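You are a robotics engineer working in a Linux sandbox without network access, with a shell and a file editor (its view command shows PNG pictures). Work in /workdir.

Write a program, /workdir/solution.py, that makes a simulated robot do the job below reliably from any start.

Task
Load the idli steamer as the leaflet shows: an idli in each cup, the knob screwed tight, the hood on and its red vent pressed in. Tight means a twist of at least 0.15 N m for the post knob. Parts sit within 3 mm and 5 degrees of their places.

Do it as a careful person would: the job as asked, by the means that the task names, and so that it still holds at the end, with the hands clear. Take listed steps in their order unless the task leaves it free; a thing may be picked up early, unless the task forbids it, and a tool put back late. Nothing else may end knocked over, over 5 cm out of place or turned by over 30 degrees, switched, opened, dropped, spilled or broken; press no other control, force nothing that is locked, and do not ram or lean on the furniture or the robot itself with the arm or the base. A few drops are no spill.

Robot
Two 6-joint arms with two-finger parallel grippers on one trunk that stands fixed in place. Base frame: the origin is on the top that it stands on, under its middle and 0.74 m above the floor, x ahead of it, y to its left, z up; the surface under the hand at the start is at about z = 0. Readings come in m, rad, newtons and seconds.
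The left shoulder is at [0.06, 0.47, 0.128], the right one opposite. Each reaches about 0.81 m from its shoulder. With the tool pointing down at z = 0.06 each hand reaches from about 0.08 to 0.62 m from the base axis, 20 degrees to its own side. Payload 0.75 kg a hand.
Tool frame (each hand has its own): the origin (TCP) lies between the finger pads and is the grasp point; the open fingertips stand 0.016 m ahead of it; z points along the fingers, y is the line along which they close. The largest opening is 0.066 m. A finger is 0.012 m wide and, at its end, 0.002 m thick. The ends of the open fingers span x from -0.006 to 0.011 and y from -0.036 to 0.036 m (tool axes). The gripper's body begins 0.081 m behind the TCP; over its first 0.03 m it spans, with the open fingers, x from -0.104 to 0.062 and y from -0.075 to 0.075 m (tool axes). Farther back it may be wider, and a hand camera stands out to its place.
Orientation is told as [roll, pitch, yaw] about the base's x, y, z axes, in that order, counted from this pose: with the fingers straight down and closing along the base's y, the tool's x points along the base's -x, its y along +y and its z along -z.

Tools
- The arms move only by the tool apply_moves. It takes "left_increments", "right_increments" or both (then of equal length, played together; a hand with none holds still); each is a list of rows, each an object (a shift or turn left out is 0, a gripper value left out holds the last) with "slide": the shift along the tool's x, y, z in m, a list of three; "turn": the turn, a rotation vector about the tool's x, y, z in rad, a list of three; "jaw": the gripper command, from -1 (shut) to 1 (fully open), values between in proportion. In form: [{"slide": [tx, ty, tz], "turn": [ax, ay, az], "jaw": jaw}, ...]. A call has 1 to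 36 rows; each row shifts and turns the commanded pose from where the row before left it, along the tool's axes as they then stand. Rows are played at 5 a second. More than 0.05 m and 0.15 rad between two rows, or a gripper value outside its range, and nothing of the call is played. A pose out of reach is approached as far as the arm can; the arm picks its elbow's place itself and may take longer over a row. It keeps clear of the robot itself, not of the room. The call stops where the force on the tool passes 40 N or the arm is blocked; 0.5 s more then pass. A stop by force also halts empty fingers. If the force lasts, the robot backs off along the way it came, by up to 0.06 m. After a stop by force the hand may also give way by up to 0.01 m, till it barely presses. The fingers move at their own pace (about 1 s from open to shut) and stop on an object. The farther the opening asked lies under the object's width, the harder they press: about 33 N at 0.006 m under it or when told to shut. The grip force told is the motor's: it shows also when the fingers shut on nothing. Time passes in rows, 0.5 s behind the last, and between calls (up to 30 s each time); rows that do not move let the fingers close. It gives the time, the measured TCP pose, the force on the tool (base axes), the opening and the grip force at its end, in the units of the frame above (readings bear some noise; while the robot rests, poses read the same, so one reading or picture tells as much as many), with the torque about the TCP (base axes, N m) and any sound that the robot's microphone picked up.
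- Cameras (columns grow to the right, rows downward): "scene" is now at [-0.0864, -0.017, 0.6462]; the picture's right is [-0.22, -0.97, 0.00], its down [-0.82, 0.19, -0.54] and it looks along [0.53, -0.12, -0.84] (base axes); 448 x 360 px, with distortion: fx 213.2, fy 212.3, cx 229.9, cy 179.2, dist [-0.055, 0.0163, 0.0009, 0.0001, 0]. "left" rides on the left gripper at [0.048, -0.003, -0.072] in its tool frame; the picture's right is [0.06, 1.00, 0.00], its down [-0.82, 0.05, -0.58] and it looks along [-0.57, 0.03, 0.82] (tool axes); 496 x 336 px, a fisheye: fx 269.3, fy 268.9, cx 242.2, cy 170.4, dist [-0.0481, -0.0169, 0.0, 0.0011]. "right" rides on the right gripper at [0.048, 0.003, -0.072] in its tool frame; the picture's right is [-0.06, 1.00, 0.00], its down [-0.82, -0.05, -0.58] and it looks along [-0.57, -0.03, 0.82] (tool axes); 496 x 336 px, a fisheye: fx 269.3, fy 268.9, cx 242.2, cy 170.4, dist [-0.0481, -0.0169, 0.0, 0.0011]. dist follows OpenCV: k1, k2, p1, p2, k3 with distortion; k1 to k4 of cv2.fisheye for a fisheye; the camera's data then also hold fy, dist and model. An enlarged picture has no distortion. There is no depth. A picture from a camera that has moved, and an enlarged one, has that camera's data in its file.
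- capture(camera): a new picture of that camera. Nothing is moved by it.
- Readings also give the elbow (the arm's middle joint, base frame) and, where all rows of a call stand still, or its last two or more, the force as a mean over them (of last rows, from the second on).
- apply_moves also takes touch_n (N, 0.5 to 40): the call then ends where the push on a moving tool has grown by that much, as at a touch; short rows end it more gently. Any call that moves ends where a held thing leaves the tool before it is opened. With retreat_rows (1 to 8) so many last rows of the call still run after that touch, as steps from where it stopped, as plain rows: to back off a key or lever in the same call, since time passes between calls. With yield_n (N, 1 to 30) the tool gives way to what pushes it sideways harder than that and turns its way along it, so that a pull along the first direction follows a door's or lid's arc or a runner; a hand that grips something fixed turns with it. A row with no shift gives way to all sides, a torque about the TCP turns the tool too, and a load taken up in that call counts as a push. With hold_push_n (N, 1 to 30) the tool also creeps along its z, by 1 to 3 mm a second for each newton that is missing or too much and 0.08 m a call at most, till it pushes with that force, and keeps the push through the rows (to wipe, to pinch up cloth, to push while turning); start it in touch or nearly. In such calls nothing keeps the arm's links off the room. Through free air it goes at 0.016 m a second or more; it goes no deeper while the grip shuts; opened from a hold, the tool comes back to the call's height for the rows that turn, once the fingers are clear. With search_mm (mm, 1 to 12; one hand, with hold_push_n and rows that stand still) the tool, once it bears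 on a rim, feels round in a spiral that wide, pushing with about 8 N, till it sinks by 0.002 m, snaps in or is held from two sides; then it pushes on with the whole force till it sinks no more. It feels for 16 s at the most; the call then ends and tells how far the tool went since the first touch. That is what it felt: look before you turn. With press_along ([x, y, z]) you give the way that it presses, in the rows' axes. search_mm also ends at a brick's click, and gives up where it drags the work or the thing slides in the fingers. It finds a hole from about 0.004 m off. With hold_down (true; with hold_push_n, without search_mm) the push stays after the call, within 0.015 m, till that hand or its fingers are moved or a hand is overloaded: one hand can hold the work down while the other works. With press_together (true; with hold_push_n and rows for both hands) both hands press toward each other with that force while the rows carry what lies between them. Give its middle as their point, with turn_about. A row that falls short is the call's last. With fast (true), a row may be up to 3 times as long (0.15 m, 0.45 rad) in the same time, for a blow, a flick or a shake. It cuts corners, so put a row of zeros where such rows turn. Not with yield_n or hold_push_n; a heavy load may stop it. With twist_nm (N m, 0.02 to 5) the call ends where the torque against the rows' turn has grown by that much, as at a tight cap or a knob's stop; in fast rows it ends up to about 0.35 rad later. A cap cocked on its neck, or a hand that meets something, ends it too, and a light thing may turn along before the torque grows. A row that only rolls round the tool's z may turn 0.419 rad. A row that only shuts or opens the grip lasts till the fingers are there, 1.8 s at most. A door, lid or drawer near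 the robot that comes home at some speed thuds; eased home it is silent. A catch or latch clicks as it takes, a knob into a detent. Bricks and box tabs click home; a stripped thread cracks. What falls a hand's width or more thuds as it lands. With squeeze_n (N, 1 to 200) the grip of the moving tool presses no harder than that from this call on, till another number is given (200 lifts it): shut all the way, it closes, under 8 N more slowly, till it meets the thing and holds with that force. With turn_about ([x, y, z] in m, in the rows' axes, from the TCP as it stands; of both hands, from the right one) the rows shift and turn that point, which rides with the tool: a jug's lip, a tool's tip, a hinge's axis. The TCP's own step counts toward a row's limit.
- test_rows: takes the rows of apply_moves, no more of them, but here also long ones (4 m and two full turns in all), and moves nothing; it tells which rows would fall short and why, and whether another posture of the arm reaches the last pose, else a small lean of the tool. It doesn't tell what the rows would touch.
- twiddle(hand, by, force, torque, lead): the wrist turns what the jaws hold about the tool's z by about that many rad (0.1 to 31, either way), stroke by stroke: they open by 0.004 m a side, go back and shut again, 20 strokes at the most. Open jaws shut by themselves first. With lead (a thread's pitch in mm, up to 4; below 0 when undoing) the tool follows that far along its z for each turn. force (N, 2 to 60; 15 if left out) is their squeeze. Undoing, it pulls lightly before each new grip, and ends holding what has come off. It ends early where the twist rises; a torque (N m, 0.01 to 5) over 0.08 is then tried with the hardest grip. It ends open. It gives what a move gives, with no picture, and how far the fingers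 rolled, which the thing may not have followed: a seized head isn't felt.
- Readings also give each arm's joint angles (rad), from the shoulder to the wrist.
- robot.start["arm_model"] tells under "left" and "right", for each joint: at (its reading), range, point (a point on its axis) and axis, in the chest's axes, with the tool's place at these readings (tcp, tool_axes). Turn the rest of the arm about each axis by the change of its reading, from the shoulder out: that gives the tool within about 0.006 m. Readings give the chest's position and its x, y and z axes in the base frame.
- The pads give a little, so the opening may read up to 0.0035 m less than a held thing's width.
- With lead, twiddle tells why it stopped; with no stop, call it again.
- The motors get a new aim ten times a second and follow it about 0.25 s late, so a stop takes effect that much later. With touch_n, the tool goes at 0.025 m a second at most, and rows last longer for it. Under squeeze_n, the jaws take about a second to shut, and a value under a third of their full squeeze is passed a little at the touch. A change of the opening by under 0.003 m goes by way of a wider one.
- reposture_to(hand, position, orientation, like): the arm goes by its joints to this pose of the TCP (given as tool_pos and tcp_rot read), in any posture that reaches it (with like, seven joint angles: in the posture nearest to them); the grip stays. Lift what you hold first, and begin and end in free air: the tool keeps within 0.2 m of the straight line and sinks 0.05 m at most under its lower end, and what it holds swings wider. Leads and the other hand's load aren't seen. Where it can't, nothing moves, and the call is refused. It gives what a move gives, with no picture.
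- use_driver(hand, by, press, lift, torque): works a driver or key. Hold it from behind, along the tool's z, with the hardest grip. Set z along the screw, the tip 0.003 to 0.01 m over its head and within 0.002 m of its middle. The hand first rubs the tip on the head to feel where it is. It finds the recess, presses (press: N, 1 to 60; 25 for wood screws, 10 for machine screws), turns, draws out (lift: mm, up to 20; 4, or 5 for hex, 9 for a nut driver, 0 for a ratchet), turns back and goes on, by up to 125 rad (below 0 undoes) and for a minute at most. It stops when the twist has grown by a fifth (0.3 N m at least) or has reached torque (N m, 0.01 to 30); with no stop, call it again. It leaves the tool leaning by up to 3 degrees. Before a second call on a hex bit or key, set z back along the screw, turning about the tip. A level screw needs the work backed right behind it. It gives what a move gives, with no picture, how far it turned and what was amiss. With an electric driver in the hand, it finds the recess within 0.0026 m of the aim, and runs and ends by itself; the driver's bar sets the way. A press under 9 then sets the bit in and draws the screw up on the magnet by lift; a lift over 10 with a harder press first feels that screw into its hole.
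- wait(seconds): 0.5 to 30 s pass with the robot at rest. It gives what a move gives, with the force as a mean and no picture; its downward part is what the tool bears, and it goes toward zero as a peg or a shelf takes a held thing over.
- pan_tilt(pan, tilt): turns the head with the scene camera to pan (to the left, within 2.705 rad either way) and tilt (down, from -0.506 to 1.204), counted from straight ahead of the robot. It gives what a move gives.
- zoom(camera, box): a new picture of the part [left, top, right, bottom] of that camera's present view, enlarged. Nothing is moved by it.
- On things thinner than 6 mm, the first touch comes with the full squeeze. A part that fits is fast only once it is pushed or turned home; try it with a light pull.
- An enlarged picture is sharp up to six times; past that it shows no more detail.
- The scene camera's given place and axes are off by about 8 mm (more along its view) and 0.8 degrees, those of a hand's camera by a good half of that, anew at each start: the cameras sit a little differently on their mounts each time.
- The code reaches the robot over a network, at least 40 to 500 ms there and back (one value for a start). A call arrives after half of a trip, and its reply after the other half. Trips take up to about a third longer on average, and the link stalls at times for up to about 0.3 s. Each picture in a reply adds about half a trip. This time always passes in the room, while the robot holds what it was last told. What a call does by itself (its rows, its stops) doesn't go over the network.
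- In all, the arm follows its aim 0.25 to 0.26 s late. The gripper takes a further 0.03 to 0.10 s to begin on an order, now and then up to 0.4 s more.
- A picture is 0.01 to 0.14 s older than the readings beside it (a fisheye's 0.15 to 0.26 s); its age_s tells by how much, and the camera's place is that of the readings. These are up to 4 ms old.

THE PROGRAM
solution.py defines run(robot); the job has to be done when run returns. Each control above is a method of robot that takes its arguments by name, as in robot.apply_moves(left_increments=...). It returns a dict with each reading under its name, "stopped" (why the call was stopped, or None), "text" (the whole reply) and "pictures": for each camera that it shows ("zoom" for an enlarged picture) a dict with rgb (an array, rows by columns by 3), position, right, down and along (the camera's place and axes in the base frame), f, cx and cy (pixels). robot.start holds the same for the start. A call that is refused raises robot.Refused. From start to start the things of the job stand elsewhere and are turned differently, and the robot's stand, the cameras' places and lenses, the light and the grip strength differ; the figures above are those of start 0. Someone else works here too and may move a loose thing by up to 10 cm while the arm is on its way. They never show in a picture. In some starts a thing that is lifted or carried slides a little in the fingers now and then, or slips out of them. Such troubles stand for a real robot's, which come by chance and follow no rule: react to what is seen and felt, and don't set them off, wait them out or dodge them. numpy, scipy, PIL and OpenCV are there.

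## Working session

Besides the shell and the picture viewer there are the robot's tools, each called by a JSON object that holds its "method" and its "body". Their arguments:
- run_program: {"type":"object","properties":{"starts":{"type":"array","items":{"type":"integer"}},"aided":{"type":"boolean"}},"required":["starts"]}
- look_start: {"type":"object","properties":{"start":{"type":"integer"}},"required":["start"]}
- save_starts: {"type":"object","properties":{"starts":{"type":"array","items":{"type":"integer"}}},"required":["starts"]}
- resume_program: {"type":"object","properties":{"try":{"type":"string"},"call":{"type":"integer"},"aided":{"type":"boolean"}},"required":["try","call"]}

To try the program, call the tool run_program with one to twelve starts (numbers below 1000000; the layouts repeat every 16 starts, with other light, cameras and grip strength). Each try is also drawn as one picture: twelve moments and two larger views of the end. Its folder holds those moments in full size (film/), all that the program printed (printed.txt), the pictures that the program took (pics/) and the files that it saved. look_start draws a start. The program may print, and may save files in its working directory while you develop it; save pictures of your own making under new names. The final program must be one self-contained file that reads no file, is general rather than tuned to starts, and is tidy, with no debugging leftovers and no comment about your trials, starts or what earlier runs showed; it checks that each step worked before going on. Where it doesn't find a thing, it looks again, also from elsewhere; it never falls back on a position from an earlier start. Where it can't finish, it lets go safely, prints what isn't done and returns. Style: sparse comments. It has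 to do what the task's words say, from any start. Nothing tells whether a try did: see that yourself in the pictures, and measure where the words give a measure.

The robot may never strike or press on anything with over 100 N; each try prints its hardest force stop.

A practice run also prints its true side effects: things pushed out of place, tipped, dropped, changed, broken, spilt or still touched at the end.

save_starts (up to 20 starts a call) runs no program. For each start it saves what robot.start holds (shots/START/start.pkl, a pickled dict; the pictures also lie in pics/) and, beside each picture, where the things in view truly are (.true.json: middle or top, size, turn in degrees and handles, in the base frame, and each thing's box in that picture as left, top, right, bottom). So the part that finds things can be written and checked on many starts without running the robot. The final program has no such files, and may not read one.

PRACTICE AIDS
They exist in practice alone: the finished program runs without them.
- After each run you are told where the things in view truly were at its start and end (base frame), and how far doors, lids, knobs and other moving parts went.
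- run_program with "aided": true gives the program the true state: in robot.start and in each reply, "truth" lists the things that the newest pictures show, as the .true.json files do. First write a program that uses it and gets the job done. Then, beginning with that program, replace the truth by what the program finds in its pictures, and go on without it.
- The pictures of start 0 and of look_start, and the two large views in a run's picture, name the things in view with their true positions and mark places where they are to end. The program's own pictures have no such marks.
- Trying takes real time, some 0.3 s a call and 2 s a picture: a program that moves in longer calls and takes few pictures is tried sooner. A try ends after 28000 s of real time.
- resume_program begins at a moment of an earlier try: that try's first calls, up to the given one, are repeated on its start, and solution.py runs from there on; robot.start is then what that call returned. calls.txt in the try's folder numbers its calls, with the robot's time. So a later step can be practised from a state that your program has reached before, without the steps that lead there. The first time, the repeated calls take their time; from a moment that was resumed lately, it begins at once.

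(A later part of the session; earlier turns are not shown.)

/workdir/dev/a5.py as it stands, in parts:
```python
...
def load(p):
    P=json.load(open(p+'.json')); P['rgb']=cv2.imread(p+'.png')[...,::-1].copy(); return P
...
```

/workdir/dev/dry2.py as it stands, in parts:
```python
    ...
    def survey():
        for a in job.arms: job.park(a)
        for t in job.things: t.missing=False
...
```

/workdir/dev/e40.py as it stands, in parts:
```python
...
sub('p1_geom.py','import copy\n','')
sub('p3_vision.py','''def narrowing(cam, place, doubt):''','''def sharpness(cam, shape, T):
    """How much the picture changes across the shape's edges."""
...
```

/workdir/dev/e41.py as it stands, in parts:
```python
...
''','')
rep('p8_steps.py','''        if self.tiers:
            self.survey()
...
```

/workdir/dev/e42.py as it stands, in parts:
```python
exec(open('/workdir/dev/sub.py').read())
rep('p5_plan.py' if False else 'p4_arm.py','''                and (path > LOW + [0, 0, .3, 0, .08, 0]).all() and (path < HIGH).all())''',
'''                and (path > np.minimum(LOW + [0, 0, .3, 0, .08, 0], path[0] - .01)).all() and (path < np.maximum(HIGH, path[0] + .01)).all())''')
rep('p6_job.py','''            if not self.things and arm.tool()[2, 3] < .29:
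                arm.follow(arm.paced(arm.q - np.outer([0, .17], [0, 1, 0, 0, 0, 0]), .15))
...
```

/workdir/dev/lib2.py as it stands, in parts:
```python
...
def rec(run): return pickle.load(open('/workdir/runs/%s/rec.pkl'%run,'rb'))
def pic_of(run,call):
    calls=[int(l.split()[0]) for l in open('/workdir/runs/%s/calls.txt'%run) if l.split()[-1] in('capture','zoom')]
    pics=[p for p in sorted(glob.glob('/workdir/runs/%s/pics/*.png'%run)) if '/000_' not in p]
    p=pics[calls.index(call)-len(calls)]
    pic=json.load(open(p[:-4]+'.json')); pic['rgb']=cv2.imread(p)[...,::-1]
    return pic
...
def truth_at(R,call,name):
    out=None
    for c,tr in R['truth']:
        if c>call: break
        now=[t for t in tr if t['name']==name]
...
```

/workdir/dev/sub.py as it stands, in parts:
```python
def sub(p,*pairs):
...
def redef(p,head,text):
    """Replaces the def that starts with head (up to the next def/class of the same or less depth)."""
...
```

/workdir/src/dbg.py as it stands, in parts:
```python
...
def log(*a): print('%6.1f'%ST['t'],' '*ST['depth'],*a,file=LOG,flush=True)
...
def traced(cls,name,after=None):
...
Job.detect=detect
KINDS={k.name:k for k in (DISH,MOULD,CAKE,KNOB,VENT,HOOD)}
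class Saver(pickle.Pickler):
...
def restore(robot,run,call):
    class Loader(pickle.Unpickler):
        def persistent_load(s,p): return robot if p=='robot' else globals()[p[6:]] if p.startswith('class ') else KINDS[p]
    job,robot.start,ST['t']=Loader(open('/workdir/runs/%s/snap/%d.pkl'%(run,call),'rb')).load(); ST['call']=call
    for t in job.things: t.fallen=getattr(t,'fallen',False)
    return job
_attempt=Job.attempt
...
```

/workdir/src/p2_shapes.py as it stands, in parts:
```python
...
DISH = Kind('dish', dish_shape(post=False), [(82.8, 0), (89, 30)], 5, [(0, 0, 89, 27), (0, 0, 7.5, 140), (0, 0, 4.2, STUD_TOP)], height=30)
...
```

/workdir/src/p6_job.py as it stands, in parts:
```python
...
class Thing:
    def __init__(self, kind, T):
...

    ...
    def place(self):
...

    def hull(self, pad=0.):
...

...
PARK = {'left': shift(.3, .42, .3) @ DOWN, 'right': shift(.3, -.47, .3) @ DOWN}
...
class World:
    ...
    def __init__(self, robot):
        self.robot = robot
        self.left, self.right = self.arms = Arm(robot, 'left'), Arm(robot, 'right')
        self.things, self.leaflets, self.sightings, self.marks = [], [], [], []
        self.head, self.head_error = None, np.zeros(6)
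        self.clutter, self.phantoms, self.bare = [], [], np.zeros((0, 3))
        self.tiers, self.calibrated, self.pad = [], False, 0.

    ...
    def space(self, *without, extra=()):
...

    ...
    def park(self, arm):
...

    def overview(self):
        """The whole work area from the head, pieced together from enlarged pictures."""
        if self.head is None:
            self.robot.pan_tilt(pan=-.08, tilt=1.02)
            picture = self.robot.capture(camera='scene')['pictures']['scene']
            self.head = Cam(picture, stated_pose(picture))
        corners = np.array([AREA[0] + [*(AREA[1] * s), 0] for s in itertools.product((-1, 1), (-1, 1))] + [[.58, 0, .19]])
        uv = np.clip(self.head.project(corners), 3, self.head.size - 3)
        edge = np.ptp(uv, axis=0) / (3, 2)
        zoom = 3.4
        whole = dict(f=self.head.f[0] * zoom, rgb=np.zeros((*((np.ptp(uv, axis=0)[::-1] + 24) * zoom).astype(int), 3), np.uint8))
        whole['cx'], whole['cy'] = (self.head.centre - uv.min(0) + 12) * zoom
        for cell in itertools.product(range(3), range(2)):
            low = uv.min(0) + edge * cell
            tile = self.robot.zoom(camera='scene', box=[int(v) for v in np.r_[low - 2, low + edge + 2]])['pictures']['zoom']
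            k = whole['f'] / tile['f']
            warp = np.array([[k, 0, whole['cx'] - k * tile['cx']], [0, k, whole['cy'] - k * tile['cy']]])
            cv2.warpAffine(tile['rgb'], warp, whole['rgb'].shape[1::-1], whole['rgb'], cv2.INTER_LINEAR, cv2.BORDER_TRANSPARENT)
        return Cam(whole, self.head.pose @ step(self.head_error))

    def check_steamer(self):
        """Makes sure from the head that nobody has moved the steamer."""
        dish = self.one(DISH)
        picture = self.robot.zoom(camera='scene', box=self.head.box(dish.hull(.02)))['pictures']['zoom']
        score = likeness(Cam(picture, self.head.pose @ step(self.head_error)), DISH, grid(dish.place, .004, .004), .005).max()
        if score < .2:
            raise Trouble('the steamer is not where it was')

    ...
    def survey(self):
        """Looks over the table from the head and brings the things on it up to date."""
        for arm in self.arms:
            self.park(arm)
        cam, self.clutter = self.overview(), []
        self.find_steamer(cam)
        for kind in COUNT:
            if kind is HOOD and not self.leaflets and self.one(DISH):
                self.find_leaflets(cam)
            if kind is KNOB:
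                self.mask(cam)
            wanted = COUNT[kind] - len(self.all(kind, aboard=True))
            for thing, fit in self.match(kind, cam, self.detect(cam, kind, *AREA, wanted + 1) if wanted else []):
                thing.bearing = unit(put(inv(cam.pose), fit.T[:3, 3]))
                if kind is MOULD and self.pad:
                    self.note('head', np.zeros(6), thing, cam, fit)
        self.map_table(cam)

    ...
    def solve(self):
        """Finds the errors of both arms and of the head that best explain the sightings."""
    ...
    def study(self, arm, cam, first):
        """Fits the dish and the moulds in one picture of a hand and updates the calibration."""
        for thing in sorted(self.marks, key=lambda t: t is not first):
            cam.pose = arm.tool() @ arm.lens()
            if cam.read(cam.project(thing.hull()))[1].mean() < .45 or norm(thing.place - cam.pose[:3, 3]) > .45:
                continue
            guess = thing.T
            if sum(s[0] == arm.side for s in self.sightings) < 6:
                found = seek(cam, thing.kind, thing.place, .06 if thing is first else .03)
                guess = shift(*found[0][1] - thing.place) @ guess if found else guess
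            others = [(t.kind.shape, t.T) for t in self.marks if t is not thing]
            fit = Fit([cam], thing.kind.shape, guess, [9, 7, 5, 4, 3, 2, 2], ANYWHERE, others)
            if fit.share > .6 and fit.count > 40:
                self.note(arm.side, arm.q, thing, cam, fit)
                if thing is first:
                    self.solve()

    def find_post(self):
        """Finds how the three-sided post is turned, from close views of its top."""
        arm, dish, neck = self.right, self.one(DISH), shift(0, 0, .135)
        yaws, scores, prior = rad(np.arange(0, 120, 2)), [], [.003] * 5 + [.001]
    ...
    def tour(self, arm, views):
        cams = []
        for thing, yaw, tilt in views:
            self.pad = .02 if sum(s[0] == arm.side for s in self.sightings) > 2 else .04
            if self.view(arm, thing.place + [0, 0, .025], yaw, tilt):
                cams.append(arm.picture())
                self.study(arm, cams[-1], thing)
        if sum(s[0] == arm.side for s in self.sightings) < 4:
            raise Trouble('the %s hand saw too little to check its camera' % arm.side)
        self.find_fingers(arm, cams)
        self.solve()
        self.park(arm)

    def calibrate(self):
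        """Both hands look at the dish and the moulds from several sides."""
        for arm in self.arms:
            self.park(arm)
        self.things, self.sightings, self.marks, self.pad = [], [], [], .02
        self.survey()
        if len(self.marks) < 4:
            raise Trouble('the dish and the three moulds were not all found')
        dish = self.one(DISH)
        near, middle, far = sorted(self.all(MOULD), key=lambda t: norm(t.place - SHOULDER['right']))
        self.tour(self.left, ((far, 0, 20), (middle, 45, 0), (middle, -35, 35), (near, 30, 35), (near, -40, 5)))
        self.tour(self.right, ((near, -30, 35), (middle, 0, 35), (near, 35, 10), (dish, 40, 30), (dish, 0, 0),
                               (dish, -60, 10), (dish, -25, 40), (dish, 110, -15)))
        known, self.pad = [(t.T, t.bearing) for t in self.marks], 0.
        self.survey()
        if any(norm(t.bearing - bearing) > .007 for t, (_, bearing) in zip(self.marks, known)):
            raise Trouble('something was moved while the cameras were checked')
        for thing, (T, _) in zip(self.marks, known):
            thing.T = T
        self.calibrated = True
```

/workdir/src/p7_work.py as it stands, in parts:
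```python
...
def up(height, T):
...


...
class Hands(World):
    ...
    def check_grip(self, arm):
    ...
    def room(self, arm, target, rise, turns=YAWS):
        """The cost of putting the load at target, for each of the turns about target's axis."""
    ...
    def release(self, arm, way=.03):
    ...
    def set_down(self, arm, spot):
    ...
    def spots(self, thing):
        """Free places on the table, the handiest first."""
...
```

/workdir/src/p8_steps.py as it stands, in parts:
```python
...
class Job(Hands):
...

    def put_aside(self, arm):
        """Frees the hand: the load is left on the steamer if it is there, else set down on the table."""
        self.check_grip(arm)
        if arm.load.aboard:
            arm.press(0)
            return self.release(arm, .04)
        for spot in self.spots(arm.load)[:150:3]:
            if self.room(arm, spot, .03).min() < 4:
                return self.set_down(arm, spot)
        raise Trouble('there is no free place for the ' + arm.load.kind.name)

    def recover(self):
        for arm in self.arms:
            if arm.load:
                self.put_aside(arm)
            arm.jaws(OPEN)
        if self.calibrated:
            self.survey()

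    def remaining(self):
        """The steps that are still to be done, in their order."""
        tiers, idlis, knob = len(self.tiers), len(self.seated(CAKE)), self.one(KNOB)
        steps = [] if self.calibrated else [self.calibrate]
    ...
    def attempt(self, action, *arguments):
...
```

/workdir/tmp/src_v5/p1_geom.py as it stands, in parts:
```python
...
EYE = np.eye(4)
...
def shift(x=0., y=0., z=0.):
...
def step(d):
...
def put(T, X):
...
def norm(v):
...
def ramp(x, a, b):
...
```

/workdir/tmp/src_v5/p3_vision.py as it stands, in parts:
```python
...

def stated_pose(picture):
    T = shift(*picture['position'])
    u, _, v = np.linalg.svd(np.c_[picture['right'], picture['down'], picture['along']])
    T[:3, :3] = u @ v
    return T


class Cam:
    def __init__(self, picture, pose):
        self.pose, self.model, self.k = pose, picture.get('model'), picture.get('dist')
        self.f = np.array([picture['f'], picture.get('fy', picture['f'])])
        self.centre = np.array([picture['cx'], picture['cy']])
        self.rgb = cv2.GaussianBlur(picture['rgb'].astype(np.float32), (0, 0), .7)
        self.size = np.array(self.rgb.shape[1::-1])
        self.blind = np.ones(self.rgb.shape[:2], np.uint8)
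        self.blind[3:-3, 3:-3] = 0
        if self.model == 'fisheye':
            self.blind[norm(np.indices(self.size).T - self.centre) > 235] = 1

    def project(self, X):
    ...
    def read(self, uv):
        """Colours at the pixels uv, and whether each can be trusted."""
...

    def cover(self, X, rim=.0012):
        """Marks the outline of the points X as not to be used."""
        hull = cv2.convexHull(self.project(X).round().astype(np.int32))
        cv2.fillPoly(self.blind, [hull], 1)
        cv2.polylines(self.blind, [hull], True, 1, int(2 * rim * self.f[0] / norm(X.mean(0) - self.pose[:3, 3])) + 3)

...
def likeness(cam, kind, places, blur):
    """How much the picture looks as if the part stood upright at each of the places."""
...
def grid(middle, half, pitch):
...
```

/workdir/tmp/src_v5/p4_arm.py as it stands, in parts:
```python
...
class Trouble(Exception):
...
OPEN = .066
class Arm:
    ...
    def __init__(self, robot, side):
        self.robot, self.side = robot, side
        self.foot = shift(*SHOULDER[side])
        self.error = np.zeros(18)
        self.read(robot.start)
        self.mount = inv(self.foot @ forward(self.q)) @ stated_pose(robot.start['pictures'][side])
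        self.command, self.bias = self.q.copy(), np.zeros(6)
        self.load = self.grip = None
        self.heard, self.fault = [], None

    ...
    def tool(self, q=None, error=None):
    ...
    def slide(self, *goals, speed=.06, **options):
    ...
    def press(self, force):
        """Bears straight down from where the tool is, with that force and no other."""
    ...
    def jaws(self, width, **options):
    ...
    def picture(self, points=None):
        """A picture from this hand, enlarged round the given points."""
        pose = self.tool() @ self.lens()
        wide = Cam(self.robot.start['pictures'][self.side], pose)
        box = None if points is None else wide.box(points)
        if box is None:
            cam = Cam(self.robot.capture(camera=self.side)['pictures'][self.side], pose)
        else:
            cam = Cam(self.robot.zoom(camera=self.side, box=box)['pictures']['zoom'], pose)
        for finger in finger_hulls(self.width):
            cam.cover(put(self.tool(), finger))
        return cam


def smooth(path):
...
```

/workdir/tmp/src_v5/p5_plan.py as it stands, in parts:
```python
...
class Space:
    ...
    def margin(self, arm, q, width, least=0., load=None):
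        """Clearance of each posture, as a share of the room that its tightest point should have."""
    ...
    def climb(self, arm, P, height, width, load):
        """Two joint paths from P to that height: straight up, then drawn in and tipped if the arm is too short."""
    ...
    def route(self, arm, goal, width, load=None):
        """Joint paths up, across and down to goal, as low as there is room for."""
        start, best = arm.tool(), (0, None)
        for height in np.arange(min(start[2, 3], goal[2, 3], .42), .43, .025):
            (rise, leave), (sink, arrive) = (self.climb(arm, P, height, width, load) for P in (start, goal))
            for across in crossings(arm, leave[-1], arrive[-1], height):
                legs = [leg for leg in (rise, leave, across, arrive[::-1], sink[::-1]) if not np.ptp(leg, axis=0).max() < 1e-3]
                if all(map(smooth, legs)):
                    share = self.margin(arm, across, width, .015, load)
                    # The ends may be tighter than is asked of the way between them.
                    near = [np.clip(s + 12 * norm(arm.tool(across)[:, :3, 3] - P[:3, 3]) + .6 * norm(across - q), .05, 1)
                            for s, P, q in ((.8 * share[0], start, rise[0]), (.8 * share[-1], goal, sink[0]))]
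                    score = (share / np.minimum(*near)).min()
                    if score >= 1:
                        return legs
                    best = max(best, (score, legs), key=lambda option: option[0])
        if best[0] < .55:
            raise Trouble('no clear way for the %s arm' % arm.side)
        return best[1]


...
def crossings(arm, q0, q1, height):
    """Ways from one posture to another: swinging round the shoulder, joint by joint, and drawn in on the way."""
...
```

```bash
cd /workdir && cp -r src tmp/src_v6 && cat dev/sub.py && cat > tmp/e.py <<'E'
exec(open('/workdir/dev/sub.py').read())
sub('p3_vision.py',
("def stated_pose(picture):","WOOD = np.array([104, 88, 70])      # the table's colour, to which all pictures are balanced\n\n\ndef stated_pose(picture):"),
("    def __init__(self, picture, pose):\n","    def __init__(self, picture, pose, gain=1):\n"),
("cv2.GaussianBlur(picture['rgb'].astype(np.float32), (0, 0), .7)","cv2.GaussianBlur((picture['rgb'] * gain).astype(np.float32), (0, 0), .7)"),
("    def cover(self, X, rim=.0012):",'''    def balance(self, places):
        """Takes the cast of light and camera out of the picture, judged by the table at places; returns the gains."""
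        rgb, seen = self.read(self.project(places))
        light = np.log(rgb[seen] + 1)
        shade = light.mean(-1, keepdims=True)
        gain = WOOD / np.exp(np.median(light - shade, 0) + np.median(shade)) if seen.sum() > 20 else np.ones(3)
        self.rgb *= gain
        return gain

    def cover(self, X, rim=.0012):'''))
sub('p4_arm.py',
("        self.error = np.zeros(18)\n","        self.error, self.gain = np.zeros(18), np.ones(3)\n"),
("['pictures'][self.side], pose)\n        else:","['pictures'][self.side], pose, self.gain)\n        else:"),
("['pictures']['zoom'], pose)","['pictures']['zoom'], pose, self.gain)"))
sub('p5_plan.py',
("                    # The ends may be tighter","""                    if height > .404:       # as a last resort, an arm that stands too close to something may still leave it
                        share += max(.5 - share[0], 0) * ramp(norm(across - across[0]), .6, .2)
                    # The ends may be tighter"""))
sub('p6_job.py',
("self.head, self.head_error = None, np.zeros(6)","self.head, self.head_error, self.head_gain = None, np.zeros(6), 1"),
("self.tiers, self.calibrated, self.pad = [], False, 0.","self.tiers, self.calibrated, self.pad, self.credit = [], False, 0., .03"),
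("            self.head = Cam(picture, stated_pose(picture))\n","            self.head = Cam(picture, stated_pose(picture))\n            self.head_gain = self.head.balance(grid([.25, -.1, 0], (.2, .35), .01))\n"),
("return Cam(whole, self.head.pose @ step(self.head_error))","return self.from_head(whole)"),
("    def overview(self):",'''    def from_head(self, picture):
        return Cam(picture, self.head.pose @ step(self.head_error), self.head_gain)

    def overview(self):'''),
("likeness(Cam(picture, self.head.pose @ step(self.head_error)), DISH,","likeness(self.from_head(picture), DISH,"),
("""                if thing is first:
                    self.solve()
""","""                if thing is first:
                    self.solve()
        if norm(arm.tool()[:3, 3] - arm.tool(error=np.zeros(18))[:3, 3]) > self.credit:
            arm.error, self.credit = np.zeros(18), self.credit + .01
            raise Trouble('something was moved while the cameras were checked')
"""),
("                cams.append(arm.picture())\n","                cams.append(arm.picture())\n                arm.gain = arm.gain * cams[-1].balance(self.bare[self.bare[:, 2] > .025] * [1, 1, 0]) ** (1 / len(cams))\n"),
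("""        for arm in self.arms:
            self.park(arm)
        self.things, self.sightings""","""        for arm in self.arms:
            arm.error = np.zeros(18)
            self.park(arm)
        self.things, self.sightings"""))
redef('p8_steps.py','    def put_aside(','''    def put_aside(self, arm):
        """Frees the hand: the load is left on the steamer if it is there, else set down on the table, upright if that can be done."""
        self.check_grip(arm)
        thing = arm.load
        if thing.aboard:
            arm.press(0)
            return self.release(arm, .04)
        held = shift(*-put(thing.T, thing.kind.middle)[:2], -thing.hull()[:, 2].min()) @ thing.T
        for pose, height in itertools.product((EYE, held), (0, .004, .008, .016)):
            for spot in self.spots(thing)[:150:5] @ up(height, pose):
                if self.room(arm, spot, .03).min() < 4 + 500 * height:
                    return self.set_down(arm, spot)
        raise Trouble('there is no free place for the ' + thing.kind.name)
''')
redef('p8_steps.py','    def recover(','''    def recover(self):
        for arm in self.arms:
            any(self.attempt(self.put_aside, arm) for _ in range(3) if arm.load)
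            if arm.load:        # the last resort: down where it is, till it touches
                arm.load.missing = True
                arm.slide(up(-arm.load.hull()[:, 2].min(), arm.tool()), free=False, touch_n=10)
                self.release(arm)
            arm.jaws(OPEN)
        if self.calibrated:
            self.survey()
''')
E
python3 tmp/e.py; grep -n "def shift" -A8 src/p1_geom.py; grep -n "def ramp" -A3 src/p1_geom.py; cat dev/dry2.py | head -120
```

```text
def sub(p,*pairs):
    p='/workdir/src/'+p; s=open(p).read()
    for a,b in pairs:
        assert s.count(a)==1,(p,a,s.count(a))
        s=s.replace(a,b)
    open(p,'w').write(s)
def redef(p,head,text):
    """Replaces the def that starts with head (up to the next def/class of the same or less depth)."""
    import re
    p='/workdir/src/'+p; s=open(p).read(); assert s.count(head)==1,(head,s.count(head))
    i=s.index(head); ind=len(head)-len(head.lstrip(' ')); m=re.search(r'\n\n+(?= {0,%d}\S)'%ind,re.sub(r'(?s)""".*?"""',lambda m:'x'*len(m.group(0)),s[i:]))
    j=i+m.start() if m else len(s.rstrip('\n'))
    open(p,'w').write(s[:i]+text.strip('\n')+s[j:])
def rep(p,a,b): return _sub0(p,(a,b))
_sub0=sub
17:def shift(x=0., y=0., z=0.):
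18-    p = np.stack(np.broadcast_arrays(x, y, z), -1)
19-    T = np.tile(EYE, p.shape[:-1] + (1, 1))
20-    T[..., :3, 3] = p
21-    return T
22-
23-
24-def turn(axis, angle):
25-    T = np.tile(EYE, np.shape(angle) + (1, 1))
62:def ramp(x, a, b):
63-    return np.clip((x - a) / (b - a), 0, 1)
64-
65-
"""dry2.py tag seed0 seed1 [moves]: dry runs on real snapshots with random moves of things."""
import sys,os,pickle,json,glob,types,time,io,contextlib
sys.path[:0]=['/workdir','/workdir/dev']; os.makedirs('/workdir/tmp/dry'+sys.argv[1],exist_ok=True); os.chdir('/workdir/tmp/dry'+sys.argv[1])
exec(''.join(open(f).read() for f in sorted(glob.glob('/workdir/src/p[1-9]*.py'))+['/workdir/src/dbg.py']))
import fake
S=types.SimpleNamespace(**globals())
RUNS={12:'018_start108',13:'018_start109',14:'018_start110',15:'018_start111',0:'018_start112',1:'018_start113',2:'018_start114',3:'018_start115',
      4:'022_start116',5:'022_start117',6:'020_start118',7:'022_start119',8:'020_start120',9:'020_start121',10:'020_start122',11:'020_start123'}
snapshot=lambda job: None
MOVES=int(sys.argv[4]) if len(sys.argv)>4 else 3
def dry(seed):
    rng=np.random.default_rng(seed); s=seed%16; run=RUNS[s]; f=fake.Fake(s,S); f.calls=0
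    snaps=sorted(int(os.path.basename(p)[:-4]) for p in glob.glob('/workdir/runs/%s/snap/*.pkl'%run))
    jobs=[restore(f,run,c) for c in snaps]; jobs=[j for j in jobs if j.calibrated]; job=jobs[0]
    job.bare[:,2]=np.max([j.bare[:,2] for j in jobs],0)
    for a in job.arms: f.T[a.side]=PARK[a.side].copy(); a.error=np.zeros(18); a.bias=np.zeros(6)
    for a in job.arms: a.read(f.reply()); a.command=a.q.copy()
    assert len(job.things)>=14,len(job.things)
    def survey():
        for a in job.arms: job.park(a)
        for t in job.things: t.missing=False
    job.survey=survey; job.sight=lambda arm,thing,*a,**k: thing.T
    job.look_at_load=lambda arm: job.check_grip(arm) or 0.
    for name in ('check_steamer','find_post'): setattr(job,name,lambda *a,**k: True)
    move=f.apply_moves
    def apply_moves(**k):
        f.calls+=1; r=move(**k); ST['t']=f.t
        for a in job.arms:
            if f.w[a.side]<.001:
                p=put(f.T[a.side],[0,0,.01]); near=min(job.things,key=lambda t:norm(put(t.T,[0,0,.152] if t.kind is DISH else t.kind.middle)-p)); f.w[a.side]=(near.kind.width or .009)-.001
        return f.reply()
    f.apply_moves=apply_moves
    def screw_knob():
        k=job.one(KNOB); job.release(job.right); k.T=up(KNOB_SEAT,job.one(DISH).T); k.home=True
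    job.screw_knob=screw_knob; job.right.press=lambda f: job.right.heard.append('snap')
    notes=[]
    def someone(kind):
        c=[t for t in job.all(kind) if kind is DISH or not t.aboard]
        if not c: return
        t=c[rng.integers(len(c))]; r=.074 if kind is MOULD else kind.columns[0,2]; clutter=job.clutter
        for _ in range(200):
            p=t.place*[1,1,0]+rng.uniform(.03,.1)*circle(360)[rng.integers(360)]
            if job.vacant(p[None],r+.004,*([u for u in job.things if u.aboard] if kind is DISH else [t]))[0] and -.02<p[0]<.55 and -.56<p[1] and min(norm(p-h) for h in SHOULDER.values())<.72 and all(norm(p[:2]-b[:2])>b[2]+.02 for b in np.array(BARRED)):
                if kind in (DISH,HOOD,MOULD) and (p[1]+r>.33 or p[1]-r<job.one(DISH).place[1]-.12): continue
                notes.append('%s%s>%s'%(kind.name,(t.place[:2]*1000).round().astype(int),(p[:2]*1000).round().astype(int)))
                T=shift(*p-t.place*[1,1,0])@t.T
                if kind is DISH: job.move_steamer(t,T)
                else: t.T=T
                return
    kinds=[DISH,DISH,DISH,HOOD,MOULD,MOULD,KNOB,KNOB,VENT,VENT,CAKE,CAKE,CAKE]; plan=[]
    for k in rng.choice(len(kinds),MOVES,replace=False):
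        k=kinds[k]; plan.append((k,19 if rng.random()<(.7 if k is DISH else .3) else {KNOB:4,HOOD:2,VENT:1}.get(k) or rng.integers(5,19)))
    t0=time.time(); out=io.StringIO(); fewest,failures=np.inf,0
    with contextlib.redirect_stdout(out):
        while job.remaining() and failures<3:
            n=len(job.remaining())
            for item in [p for p in plan if p[1]>=n]: plan.remove(item); someone(item[0]); notes[-1:]=[x+'@%d'%n for x in notes[-1:]]
            if n<fewest: fewest,failures=n,0
            if not job.attempt(job.remaining()[0]): failures+=1; any(job.attempt(job.recover) for _ in range(2))
    txt=out.getvalue().strip().split('\n')
    print(seed,'FAIL %d'%len(job.remaining()) if job.remaining() else 'ok','%.0fs cpu %.0f'%(f.t,time.time()-t0),' '.join(notes),'|',' / '.join(dict.fromkeys(txt)),flush=True)
SLIDING*=0
if __name__=='__main__':
    for s in range(int(sys.argv[2]),int(sys.argv[3])): log('=====',s); dry(s)
```

```bash
cd /workdir && cat > tmp/e.py <<'E'
exec(open('/workdir/dev/sub.py').read())
sub('p8_steps.py',("                    return self.set_down(arm, spot)\n","                    thing.fallen |= pose is held\n                    return self.set_down(arm, spot)\n"))
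sub('p6_job.py',("self.things, self.sightings, self.marks, self.pad = [], [], [], .02","self.things, self.sightings, self.marks, self.pad, self.head_error = [], [], [], .02, np.zeros(6)"))
fix="    for t in job.things: t.fallen=getattr(t,'fallen',False)\n"
more=fix+"    job.head_gain=getattr(job,'head_gain',1); job.credit=getattr(job,'credit',.03)\n    for a in job.arms: a.gain=getattr(a,'gain',np.ones(3))\n"
sub('dbg.py',(fix,more),("KINDS={k.name","traced(Job,'tour',lambda s,r,arm,v: 'gain %s head %s'%(arm.gain*100,s.head_gain*100))\nKINDS={k.name"))
sub('../dev/lib2.py',(fix,more))
E
python3 tmp/e.py; cat > dev/k5.py <<'E'
exec(open('/workdir/dev/lib2.py').read())
job=restore('028_start201',24); arm=job.right
legs=job.space().route(arm,PARK['right'],arm.width); print([ (len(l),(arm.tool(l[-1])[:3,3]*1000).round()) for l in legs])
print([job.space().margin(arm,l,arm.width,.015).round(1) for l in legs][1:])
class R(Replay):
    def pan_tilt(s,**k): pass
    def capture(s,**k): return dict(pictures=dict(scene=pic_of(s.run,s.calls.pop(0))))
NAMES={'dish':'steamer dish','mould':'idli mould','idli':'idli','knob':'post knob','vent':'steam vent','hood':'steamer hood'}
bal=Cam.balance
for d in sorted(glob.glob('/workdir/runs/0[12][028]_start*')):
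    run=d.split('/')[-1]
    if not os.path.exists(d+'/snap/0.pkl') or not os.path.exists(d+'/pics/000_scene.png'): continue
    out=[]
    for on in (0,1):
        Cam.balance=bal if on else lambda s,p: np.ones(3)
        r=R(run,0); job=restore(run,0,r); job.park=lambda a: None; job.pad=.02; job.survey()
        tr={}
        for c,ts in rec(run)['truth'][:12]:
            for n in {t['name'] for t in ts}:
                now=[t for t in ts if t['name']==n]
                if len(now)>=len(tr.get(n,[])): tr[n]=now
        bad=[t.kind.name for t in job.things if NAMES[t.kind.name] in tr and min(norm(t.place[:2]-u['centre'][:2]) for u in tr[NAMES[t.kind.name]])>.025]
        out.append('%d %s cl %d lf %d'%(len(job.things),bad,len(job.clutter),len(job.leaflets)))
    print(run,' | '.join(out),job.head_gain,flush=True)
E
timeout 560 python3 dev/k5.py 2>&1 | tail -42
```

```text
Traceback (most recent call last):
  File "/workdir/dev/k5.py", line 3, in <module>
    legs=job.space().route(arm,PARK['right'],arm.width); print([ (len(l),(arm.tool(l[-1])[:3,3]*1000).round()) for l in legs])
  File "<string>", line 775, in route
Trouble: no clear way for the right arm
```

```bash
cd /workdir && cat > dev/k6.py <<'E'
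exec(open('/workdir/dev/lib2.py').read())
job=restore('028_start201',24); arm=job.right; sp=job.space(); goal=PARK['right']; start=arm.tool()
for height in (.2,.3,.41):
    (rise, leave), (sink, arrive) = (sp.climb(arm, P, height, arm.width, None) for P in (start, goal))
    print(height,arm.tool(rise[-1])[:3,3],arm.tool(leave[-1])[:3,3],arm.tool(arrive[-1])[:3,3])
    for across in crossings(arm, leave[-1], arrive[-1], height):
        print('  ',smooth(across),sp.margin(arm,across,arm.width,.015).round(1)[:14], norm(across-across[0]).round(1)[:8])
E
python3 dev/k6.py
```

```text
0.2 [ 0.13 -0.01  0.2 ] [ 0.13 -0.01  0.2 ] [ 0.3  -0.47  0.3 ]
   True [-0.5  1.4  3.9 13.  13.3  2.4  1.9  2.3  2.   2.2 15.  15.3 15.5 15.8] [0.  0.1 0.2 0.3 0.4 0.5 0.6 0.7]
   True [-0.5  1.5  3.6 13.  13.2  1.9  1.9  1.6  1.5  2.  14.9 15.2 15.5 15.7] [0.  0.1 0.2 0.3 0.3 0.4 0.5 0.6]
   True [-0.5  1.6 12.7 13.  13.3 13.5 13.8 14.1 14.4 14.7 15.  15.3 15.5 15.8] [0.  0.1 0.3 0.4 0.5 0.7 0.7 0.8]
   True [-0.5  2.1 12.7 13.  13.3 13.5 13.8 14.1 14.4 14.7 15.  15.3 15.5 15.8] [0.  0.2 0.4 0.6 0.8 0.9 1.  1. ]
0.3 [ 0.13 -0.01  0.3 ] [ 0.13 -0.01  0.3 ] [ 0.3  -0.47  0.3 ]
   True [-0.5  1.4  3.9 18.8 18.8 18.8 18.8 18.8 18.8 18.8 18.9 18.9 18.9 18.9] [0.  0.1 0.2 0.3 0.4 0.4 0.5 0.6]
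   True [-0.5  1.4  3.7 18.8 18.8 18.8 18.8 18.8 18.8 18.8 18.8 18.8 18.8 18.8] [0.  0.1 0.2 0.2 0.3 0.4 0.5 0.6]
   True [-0.5  1.6 18.4 18.8 18.8 18.8 18.8 18.8 18.8 18.8 18.9 18.9 18.9 18.9] [0.  0.2 0.3 0.4 0.5 0.7 0.7 0.8]
   True [-0.5  2.1 18.8 18.8 18.8 18.8 18.8 18.8 18.8 18.8 18.9 18.9 18.9 18.9] [0.  0.2 0.4 0.6 0.8 0.9 1.  1. ]
0.41 [ 0.13 -0.01  0.35] [ 0.13 -0.01  0.35] [ 0.3  -0.47  0.41]
   True [-0.5  1.4  3.9 22.6 22.8 23.  23.2 23.3 23.5 23.7 23.9 24.  24.2 24.4] [0.  0.1 0.2 0.3 0.3 0.4 0.5 0.6]
   True [-0.5  1.4  3.8 22.8 23.1 23.3 23.5 23.7 23.9 24.1 24.3 24.5 24.6 24.8] [0.  0.1 0.2 0.2 0.3 0.4 0.5 0.5]
   True [-0.5  1.6 18.4 24.4 24.8 25.1 25.1 25.2 25.2 25.2 25.2 25.2 25.2 25.2] [0.  0.1 0.2 0.3 0.4 0.5 0.6 0.7]
   True [-0.5  2.1 20.  24.7 24.9 25.  22.8 21.7 22.1 22.4 22.7 23.  23.4 23.7] [0.  0.2 0.4 0.5 0.7 0.8 0.8 0.9]
```

```bash
cd /workdir && cat > tmp/e.py <<'E'
exec(open('/workdir/dev/sub.py').read())
sub('p5_plan.py',
("""                    if height > .404:       # as a last resort, an arm that stands too close to something may still leave it
                        share += max(.5 - share[0], 0) * ramp(norm(across - across[0]), .6, .2)
""",""),
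("""                    score = (share / np.minimum(*near)).min()
                    if score >= 1:
                        return legs
                    best = max(best, (score, legs), key=lambda option: option[0])
""","""                    score = share / np.minimum(*near)
                    if score.min() >= 1:
                        return legs
                    escape = (.55 + height / 10) * (score[3:].min() >= 1)       # from a start that is too close to something
                    best = max(best, (max(score.min(), escape), legs), key=lambda option: option[0])
"""))
E
python3 tmp/e.py; timeout 570 python3 dev/k5.py 2>&1 | tail -42
```

```text
[(12, array([130., -14., 350.])), (25, array([ 300., -470.,  410.])), (8, array([ 300., -470.,  344.])), (12, array([ 300., -470.,  300.]))]
[array([-0.5,  1.4,  3.9, 22.7, 22.8, 23. , 23.2, 23.3, 23.5, 23.7, 23.9, 24. , 24.2, 24.4, 24.6, 24.7, 24.9, 25.1, 25.1, 25.2, 25.2, 25.3, 25.3, 25.4, 25.4]), array([25.4, 25.3, 25.1, 24.5, 23.8, 23.2, 22.6, 22. ]), array([22. , 21.7, 21.5, 21.2, 20.9, 20.7, 20.4, 20.1, 19.9, 19.6, 19.3, 19.1])]
018_start108 16 [] cl 3 lf 2 | 16 [] cl 3 lf 2 [0.96 1.01 1.12]
018_start109 16 [] cl 1 lf 2 | 16 [] cl 1 lf 2 [0.82 0.8  0.81]
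018_start110 16 [] cl 2 lf 2 | 16 [] cl 2 lf 2 [0.7  0.74 0.8 ]
018_start111 16 [] cl 2 lf 2 | 16 [] cl 2 lf 2 [0.84 0.86 0.91]
018_start112 16 ['dish', 'mould', 'mould', 'mould'] cl 4 lf 2 | 16 ['dish', 'mould', 'mould', 'mould'] cl 4 lf 2 [1.04 1.04 1.  ]
018_start113 16 [] cl 1 lf 2 | 16 [] cl 1 lf 2 [0.9  0.9  0.93]
018_start114 16 [] cl 2 lf 2 | 16 [] cl 2 lf 2 [0.92 0.97 1.02]
018_start115 16 [] cl 1 lf 2 | 16 [] cl 1 lf 2 [0.75 0.74 0.76]
Traceback (most recent call last):
  File "/workdir/dev/k5.py", line 16, in <module>
    r=R(run,0); job=restore(run,0,r); job.park=lambda a: None; job.pad=.02; job.survey()
                                                                            ~~~~~~~~~~^^
  File "<string>", line 981, in survey
  File "<string>", line 889, in overview
  File "/workdir/dev/k5.py", line 7, in capture
    def capture(s,**k): return dict(pictures=dict(scene=pic_of(s.run,s.calls.pop(0))))
                                                                     ~~~~~~~~~~~^^^
IndexError: pop from empty list
```

```bash
cd /workdir && sed -i "s#0\[12\]\[028\]_start\*#02[028]_start*#; s#^    out=\[\]#    out=[]\n    if len(Replay(run,0).calls)<8: continue#; 2,4d" dev/k5.py && timeout 575 python3 dev/k5.py 2>&1 | tail -42; df -h /workdir | tail -1
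```

```text
020_start118 16 [] cl 1 lf 2 | 16 [] cl 1 lf 2 [0.95 0.94 0.97]
020_start119 16 ['mould'] cl 1 lf 2 | 16 ['mould'] cl 2 lf 2 [0.86 0.82 0.8 ]
020_start120 16 [] cl 1 lf 2 | 16 [] cl 1 lf 2 [1.01 0.97 0.98]
020_start121 15 ['idli'] cl 1 lf 2 | 15 ['idli', 'idli'] cl 1 lf 2 [1.17 1.11 1.07]
020_start122 16 [] cl 1 lf 2 | 16 [] cl 1 lf 2 [0.96 0.96 0.99]
020_start123 16 [] cl 2 lf 2 | 16 [] cl 2 lf 2 [0.9  0.9  0.96]
022_start116 16 ['mould', 'mould', 'mould'] cl 1 lf 2 | 16 ['mould', 'mould', 'mould', 'idli'] cl 1 lf 2 [0.94 0.98 1.03]
022_start117 16 [] cl 1 lf 2 | 16 [] cl 1 lf 2 [0.86 0.89 0.94]
022_start119 16 ['mould'] cl 1 lf 2 | 16 ['mould'] cl 1 lf 2 [0.86 0.82 0.8 ]
022_start130 16 [] cl 1 lf 2 | 16 [] cl 1 lf 2 [1.05 1.01 1.03]
022_start131 16 [] cl 1 lf 2 | 16 [] cl 1 lf 2 [0.9  0.86 0.86]
022_start135 16 ['idli', 'idli', 'idli', 'idli', 'idli'] cl 1 lf 2 | 16 ['idli', 'idli', 'idli', 'idli', 'idli'] cl 1 lf 2 [0.89 0.89 0.93]
022_start138 16 ['idli'] cl 3 lf 2 | 16 ['idli'] cl 2 lf 2 [0.7  0.75 0.83]
022_start139 16 [] cl 2 lf 2 | 16 [] cl 2 lf 2 [0.93 0.93 0.94]
028_start200 16 [] cl 1 lf 2 | 16 [] cl 1 lf 2 [0.94 0.94 0.95]
028_start201 16 [] cl 3 lf 2 | 16 [] cl 3 lf 2 [0.8  0.86 0.95]
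028_start202 16 [] cl 1 lf 2 | 16 [] cl 1 lf 2 [1.08 1.05 1.08]
028_start203 16 ['idli', 'idli', 'idli'] cl 1 lf 2 | 16 ['idli', 'idli', 'idli'] cl 1 lf 2 [0.99 0.95 0.96]
028_start204 16 [] cl 3 lf 2 | 16 [] cl 3 lf 2 [0.99 1.   1.02]
028_start205 16 [] cl 1 lf 2 | 16 [] cl 1 lf 2 [0.94 0.99 1.06]
028_start206 16 ['idli'] cl 1 lf 2 | 16 ['idli'] cl 1 lf 2 [0.89 0.91 0.98]
028_start207 16 [] cl 1 lf 2 | 16 [] cl 1 lf 2 [0.9  0.95 1.06]
/dev/vda        252G  7.9G   74G  10% /
```

```bash
cd /workdir && for s in 200 202 207; do n=$(grep -n "TROUBLE" runs/028_start$s/dbg.txt | head -1 | cut -d: -f1); sed -n "$((n-11)),$((n))p" runs/028_start$s/dbg.txt | grep -v draw_st | cut -c1-150 | awk 'NR<5||NR>8'; echo; done; cat dev/moves.py | head -30; python3 dev/moves.py runs/028_start20[027]
```

```text
 141.1    lower to 144.4 off [-0.   1.3  3.2] [ 0.3 -0.1  0.3] F [ 0.4 -0.3  2. ] w 27.4
 145.7   lower to 17.6 off [0.8 0.3 2.5] [ 0.1 -0.1 -0.4] F [-0.4 -0.2  1.7] w 27.4
 149.2   f009_sight orange share 0.97/0.96 n 182 at [ 380.  -153.7   20.2] moved [0.3 0.1 0.5] lean 0.2 turned -0.4
 149.2  snapshot 83
 158.3    go right at [ 501.6 -153.6   74.2] yaw 38 tilt 15 off [-3.1  2.8 -9.2]
 158.3    f011_sight white share 0.90/0.90 n 68 at [ 506.8 -115.     0.1] moved [ 0.5  2.2 -0. ] lean 0.0 turned 0.0
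 158.3    !! TROUBLE there is no room to grasp the idli

 177.7   > take right idli[ 510. -386.    0.]  
 185.4    go right at [ 499.4 -388.2   75.4] yaw 11 tilt 10 off [-0.6  1.1  3.9]
 185.4    f058_sight white share 0.63/0.22 n 82 at [ 497.1 -363.    -0.1] moved [-0.1  1.  -0.1] lean 0.4 turned -0.0
 185.4    f059_sight white share 0.39/0.21 n 87 at [ 482.9 -402.7   -1.8] moved [ 0.4  1.1 -1.8] lean 0.4 turned 0.0
 185.4    f064_sight white share 0.53/0.15 n 87 at [ 503.9 -382.5   -0.8] moved [-0.4 -0.5 -0.8] lean 0.4 turned -0.0
 185.4    f065_sight white share 0.54/0.17 n 89 at [ 505.4 -390.3    0.7] moved [ 1.1 -0.1  0.7] lean 0.5 turned -0.0
 185.4    f066_sight white share 0.54/0.21 n 81 at [ 514.3 -392.    -0.2] moved [ 2.1  0.8 -0.2] lean 0.6 turned -0.0
 185.4    !! TROUBLE the idli is not where it was

 555.3  snapshot 314
 555.3  > fill_cup
 555.3   > take right idli[  84. -302.    0.]  
 560.0    go right at [  88.2 -275.7   70.5] yaw 82 tilt -25 off [0.2 0.5 0.9]
 560.0    f182_sight white share 0.05/0.02 n 79 at [  78.3 -307.6   -0. ] moved [-0.4 -1.8 -0. ] lean 0.0 turned -0.0
 560.0    f183_sight white share 0.04/0.04 n 79 at [  82.3 -312.6    0.1] moved [-4.2 -4.3  0.1] lean 0.0 turned 0.0
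 560.0    !! TROUBLE the idli is not where it was

"""moves.py run... : things that moved while not in a hand (from the truth)."""
import pickle,sys,numpy as np
from scipy.optimize import linear_sum_assignment as lsa
for run in sys.argv[1:]:
    R=pickle.load(open('/workdir/runs/%s/rec.pkl'%run,'rb')); calls={c['call']:c for c in R['calls']}; known={}; prev=None; out=[]
    for c,tr in R['truth']:
        cc=calls.get(c); load=cc and cc['load']
        for name in {t['name'] for t in tr}:
            now=np.array([t['centre']+[t['tilt']/1000] for t in tr if t['name']==name]); old=known.get(name)
            if old is None: known[name]=now; continue
            D=np.linalg.norm(old[:,None]-now,axis=-1); i,j=lsa(D)
            new=[k for k in range(len(now)) if k not in j]
            total={'idli':9,'idli mould':3}.get(name,1)
            order=np.argsort(-D[i,j])
            for n,k in enumerate(order):
                a,b=i[k],j[k]; held=n==0 and any(x and x['load'] and x['load'] in name.split()[-1:] for x in (cc,prev))
                if D[a,b]>.05 and len(old)<total and not held: new.append(b); continue
                if D[a,b]>.0035 and not held and not (now[b][2]>.025 and name!='steamer dish' and D[a,b]<.008):
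                    out.append('%s t%.0f %s %s->%s %s'%(c,cc['t'] if cc else -1,name,(old[a]*1000).round().astype(int),(now[b]*1000).round().astype(int),cc and '/'.join(cc['who'][-5:-1])))
                old[a]=now[b]
            known[name]=np.vstack([old,now[new]])
        prev=cc or prev
    print(run,len(out)); print('\n'.join('  '+o for o in out[:22]))Traceback (most recent call last):
  File "/workdir/dev/moves.py", line 5, in <module>
    R=pickle.load(open('/workdir/runs/%s/rec.pkl'%run,'rb')); calls={c['call']:c for c in R['calls']}; known={}; prev=None; out=[]
                  ~~~~^^^^^^^^^^^^^^^^^^^^^^^^^^^^^^^^^^^^^
FileNotFoundError: [Errno 2] No such file or directory: '/workdir/runs/runs/028_start200/rec.pkl'
```

```bash
cd /workdir && python3 dev/moves.py 028_start200 028_start202 028_start204 028_start207 | cut -c1-150; grep -h -E "f0(10|11)_sight|take right idli" runs/028_start200/dbg.txt | head -6 | cut -c1-140; python3 view.py 3 500 1 runs/028_start200/fits/f011_sight.jpg runs/028_start202/fits/f058_sight.jpg runs/028_start207/fits/f182_sight.jpg
```

```text
028_start200 2
  84 t157 idli [ 514 -171   11    0]->[ 504 -124   11    0] grasp/go/follow/play
  269 t434 idli mould [239  -9  21   0]->[246  -5  21   0] park/go/follow/play
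028_start202 1
  85 t185 idli [ 508 -389   11    0]->[ 507 -449   11    0] grasp/go/follow/play
028_start204 0

028_start207 4
  315 t560 idli [  83 -300   11    0]->[  37 -301   11    0] grasp/go/follow/play
  316 t-1 idli [  37 -301   11    0]->[  19 -302   11    0] None
  317 t562 idli [  19 -302   11    0]->[  14 -302   11    0] attempt/loud/recover/jaws
  467 t893 steamer dish [ 324 -116   79    0]->[ 324 -120   79    0] screw_knob/stroke/roll/play
 149.2   > take right idli[ 520. -165.    0.]  
 156.8    f010_sight white share 0.96/0.96 n 75 at [ 514.3 -143.4    0.1] moved [-0.6 -0.6  0.1] lean 0.3 turned -0.0
 158.3    f011_sight white share 0.90/0.90 n 68 at [ 506.8 -115.     0.1] moved [ 0.5  2.2 -0. ] lean 0.0 turned 0.0
 165.3   > take right idli[ 525. -362.    0.]  
 207.7   > take right idli[ 510. -116.    0.]  
 248.2   > take right idli[ 521. -511.    0.]  
```

```bash
cd /workdir && awk '$1>=395 && $1<=450' runs/028_start200/dbg.txt | grep -v -E "f[0-9]+_look_at" | cut -c1-170; cat > dev/k7.py <<'E'
exec(open('/workdir/dev/lib2.py').read())
R=rec('028_start200')
for c in R['calls']:
    if 262<=(c['call'] or 0)<=271: print(c['call'],c['t'],c['side'],c['F'],round(c['width']*1000,1),c['load'],c['who'][-5:-1],[(t['centre'],t['tilt'],t['yaw']) for t in truth_at(R,c['call'],'idli mould') if t['centre'][2]<.035])
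E
python3 dev/k7.py | cut -c1-200
```

```text
 397.6   f087_sight orange share 0.88/0.88 n 113 at [ 380.4 -153.7   61.9] moved [-0.2 -0.3 -0.2] lean 0.1 turned -0.3
 397.6   f088_sight white share 0.89/0.89 n 87 at [ 337.7 -154.2   64.5] moved [ 0.2  0.2 -0.1] lean 0.8 turned -0.0
 397.6  snapshot 246
 397.6  > check_tier
 397.6   > inspect
 400.4    go right at [ 382.7 -151.4  202.3] yaw 45 tilt -5 off [-0.1  1.9  2.1]
 400.4    f089_sight orange share 0.84/0.84 n 256 at [ 381.  -153.4   62.4] moved [0.6 0.3 0.5] lean 0.0 turned 0.4
 400.4    f090_sight orange share 0.84/0.84 n 256 at [ 381.  -153.4   62.4] moved [2.1 1.8 0.5] lean 0.0 turned 0.4
 400.4    f091_sight green share 0.92/0.92 n 172 at [ 380.6 -154.3   -0.4] moved [-0.4 -0.9 -1. ] lean 0.1 turned -0.0
 400.4     steamer [ 380.6 -154.3   -0.4] yaw 31.1 top askew [0.1] true [([0.376, -0.16, 0.079], -89.0)] [(0.0, 0), (0.0, 0)]
 400.4   f092_sight white share 0.96/0.96 n 78 at [ 401.8 -115.1   64.6] moved [0.6 1.6 0.6] lean 0.7 turned -0.0
 400.4   f093_sight white share 1.00/1.00 n 89 at [ 404.2 -190.    64.6] moved [1.3 1.  0.6] lean 1.1 turned -0.0
 400.4   f094_sight white share 1.00/1.00 n 79 at [ 338.1 -154.2   64.2] moved [0.4 1.  0.2] lean 0.7 turned 0.0
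 400.4  snapshot 248
 400.4  > stack_mould
 400.4   > survey
 404.9    go right at [ 300. -470.  300.] yaw -0 tilt -0 off [-0.3 -0.2 -0.8]
 404.9      detect dish 1 of 1 [(array([ 381.2, -154.9]), np.float64(0.91))]
 404.9   > relay mould[470. 229.   0.] 
 404.9    > take left mould[470. 229.   0.]  
 411.0     go left at [470.3 228.6 122. ] yaw -30 tilt -0 off [ 3.6 -0.1 -1.8]
 411.0     f095_sight orange share 0.98/0.98 n 235 at [472.1 229.1  -0.7] moved [-4.4 -0.7 -0.7] lean 0.2 turned -0.1
 419.1     look_at_load slid 1.3 middle in tool [1.1 0.1 4.9] rot [ 0.1 -0.2] F [ 1.4 -0.9 -3.7] w 27.9
 419.1    > set_down left [246. -10.   0.]
 423.5     go left at [246.4 -11.1  65.9] yaw -68 tilt -0 off [1.2 1.8 2.7]
 423.5     look_at_load slid 0.2 middle in tool [1.1 0.1 4.9] rot [ 0.2 -0.2] F [ 0.1 -1.   0.9] w 27.9
 426.1     lower to -2.0 off [1.4 1.1 2.1] [-0.  -0.3 -0.2] F [-0.5  5.9  5.5] w 27.9
 433.9    go left at [300. 420. 300.] yaw -0 tilt -0 off [-5.5  0.2  5.9]
 433.9   > inspect
 437.7    go right at [ 383.  -152.   201.8] yaw 45 tilt -5 off [ 1.3  0.4 -0.2]
 437.7    f098_sight orange share 0.83/0.83 n 242 at [ 381.1 -153.    62.3] moved [0.5 1.3 0.9] lean 0.2 turned -0.1
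 437.7    f099_sight orange share 0.83/0.83 n 242 at [ 381.1 -153.    62.3] moved [-0.6  0.1  0.9] lean 0.2 turned -0.1
 437.7    f100_sight green share 0.95/0.95 n 170 at [ 380.8 -153.8   -0.5] moved [-0.3 -0.7 -1. ] lean 0.0 turned -0.0
 437.7     steamer [ 380.8 -153.8   -0.5] yaw 31.1 top askew [0.0] true [([0.376, -0.16, 0.079], -89.0)] [(0.0, 0), (0.0, 0)]
 437.7   > take right mould[247.  -9.   0.]  
 442.7    go right at [273.1 -54.2 105.5] yaw 120 tilt 35 off [-1.  -3.5 -1.7]
 442.7    f101_sight orange share 0.98/0.96 n 202 at [252.8  -4.    0.7] moved [-0.6 -1.2  0.7] lean 0.1 turned -0.8
262 419.1 left [1.4, -0.9, -3.7] 27.9 mould ['take', 'slide', 'follow', 'play'] []
264 423.5 left [0.1, -1.0, 0.9] 27.9 mould ['bring', 'go', 'follow', 'play'] []
266 426.1 left [-0.5, 5.9, 5.5] 27.9 mould ['lower', 'slide', 'follow', 'play'] [([0.239, -0.009, 0.021], 0, -128.0)]
267 427.3 left [-0.5, 2.3, 1.1] 36.7 None ['relay', 'set_down', 'release', 'jaws'] [([0.239, -0.009, 0.021], 0, -128.0)]
268 428.9 left [-0.4, -0.1, -3.0] 36.7 None ['release', 'slide', 'follow', 'play'] [([0.239, -0.009, 0.021], 0, -128.0)]
269 433.9 left [2.9, -1.3, 3.2] 36.7 None ['park', 'go', 'follow', 'play'] [([0.246, -0.005, 0.021], 0, -130.0)]
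270 437.7 right [-3.9, -4.7, -1.7] 60.7 None ['view', 'go', 'follow', 'play'] [([0.246, -0.005, 0.021], 0, -130.0)]
```

```bash
cd /workdir && cat > tmp/e.py <<'E'
exec(open('/workdir/dev/sub.py').read())
sub('p5_plan.py',
("""                    # The ends may be tighter than is asked of the way between them.
                    near = [np.clip(s + 12 * norm(arm.tool(across)[:, :3, 3] - P[:3, 3]) + .6 * norm(across - q), .05, 1)
""","""                    # Where lifting does not help, the ends may be tighter than is asked of the way between them.
                    near = [np.clip(s + (height < P[2, 3] + .04) + 12 * norm(arm.tool(across)[:, :3, 3] - P[:3, 3]) + .6 * norm(across - q), .05, 1)
"""))
sub('p3_vision.py',("WOOD = np.array([104, 88, 70])","WOOD = np.array([109, 92, 73])"))
E
python3 tmp/e.py; cat > dev/k8.py <<'E'
exec(open('/workdir/dev/lib2.py').read())
for s in (200,202,204):
    R=rec('028_start%d'%s); seen={}
    for c,tr in R['truth']:
        for t in tr:
            if t['name'] not in ('idli','idli mould','steamer dish','post knob','steamer hood','steam vent'):
                seen.setdefault(t['name'],[]).append((c,tuple(t['centre']),t['yaw'],t['size']))
    for n,v in seen.items():
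        if s==200 or len({x[1:3] for x in v})>1: print(s,n,v[0][3],[ (x[0],x[1],x[2]) for i,x in enumerate(v) if i==0 or x[1:3]!=v[i-1][1:3]][:4])
E
python3 dev/k8.py | cut -c1-220; ls runs/028_start200
```

```text
calls.txt
dbg.txt
film
film.png
fits
pics
printed.txt
rec.pkl
snap
solution.py
```

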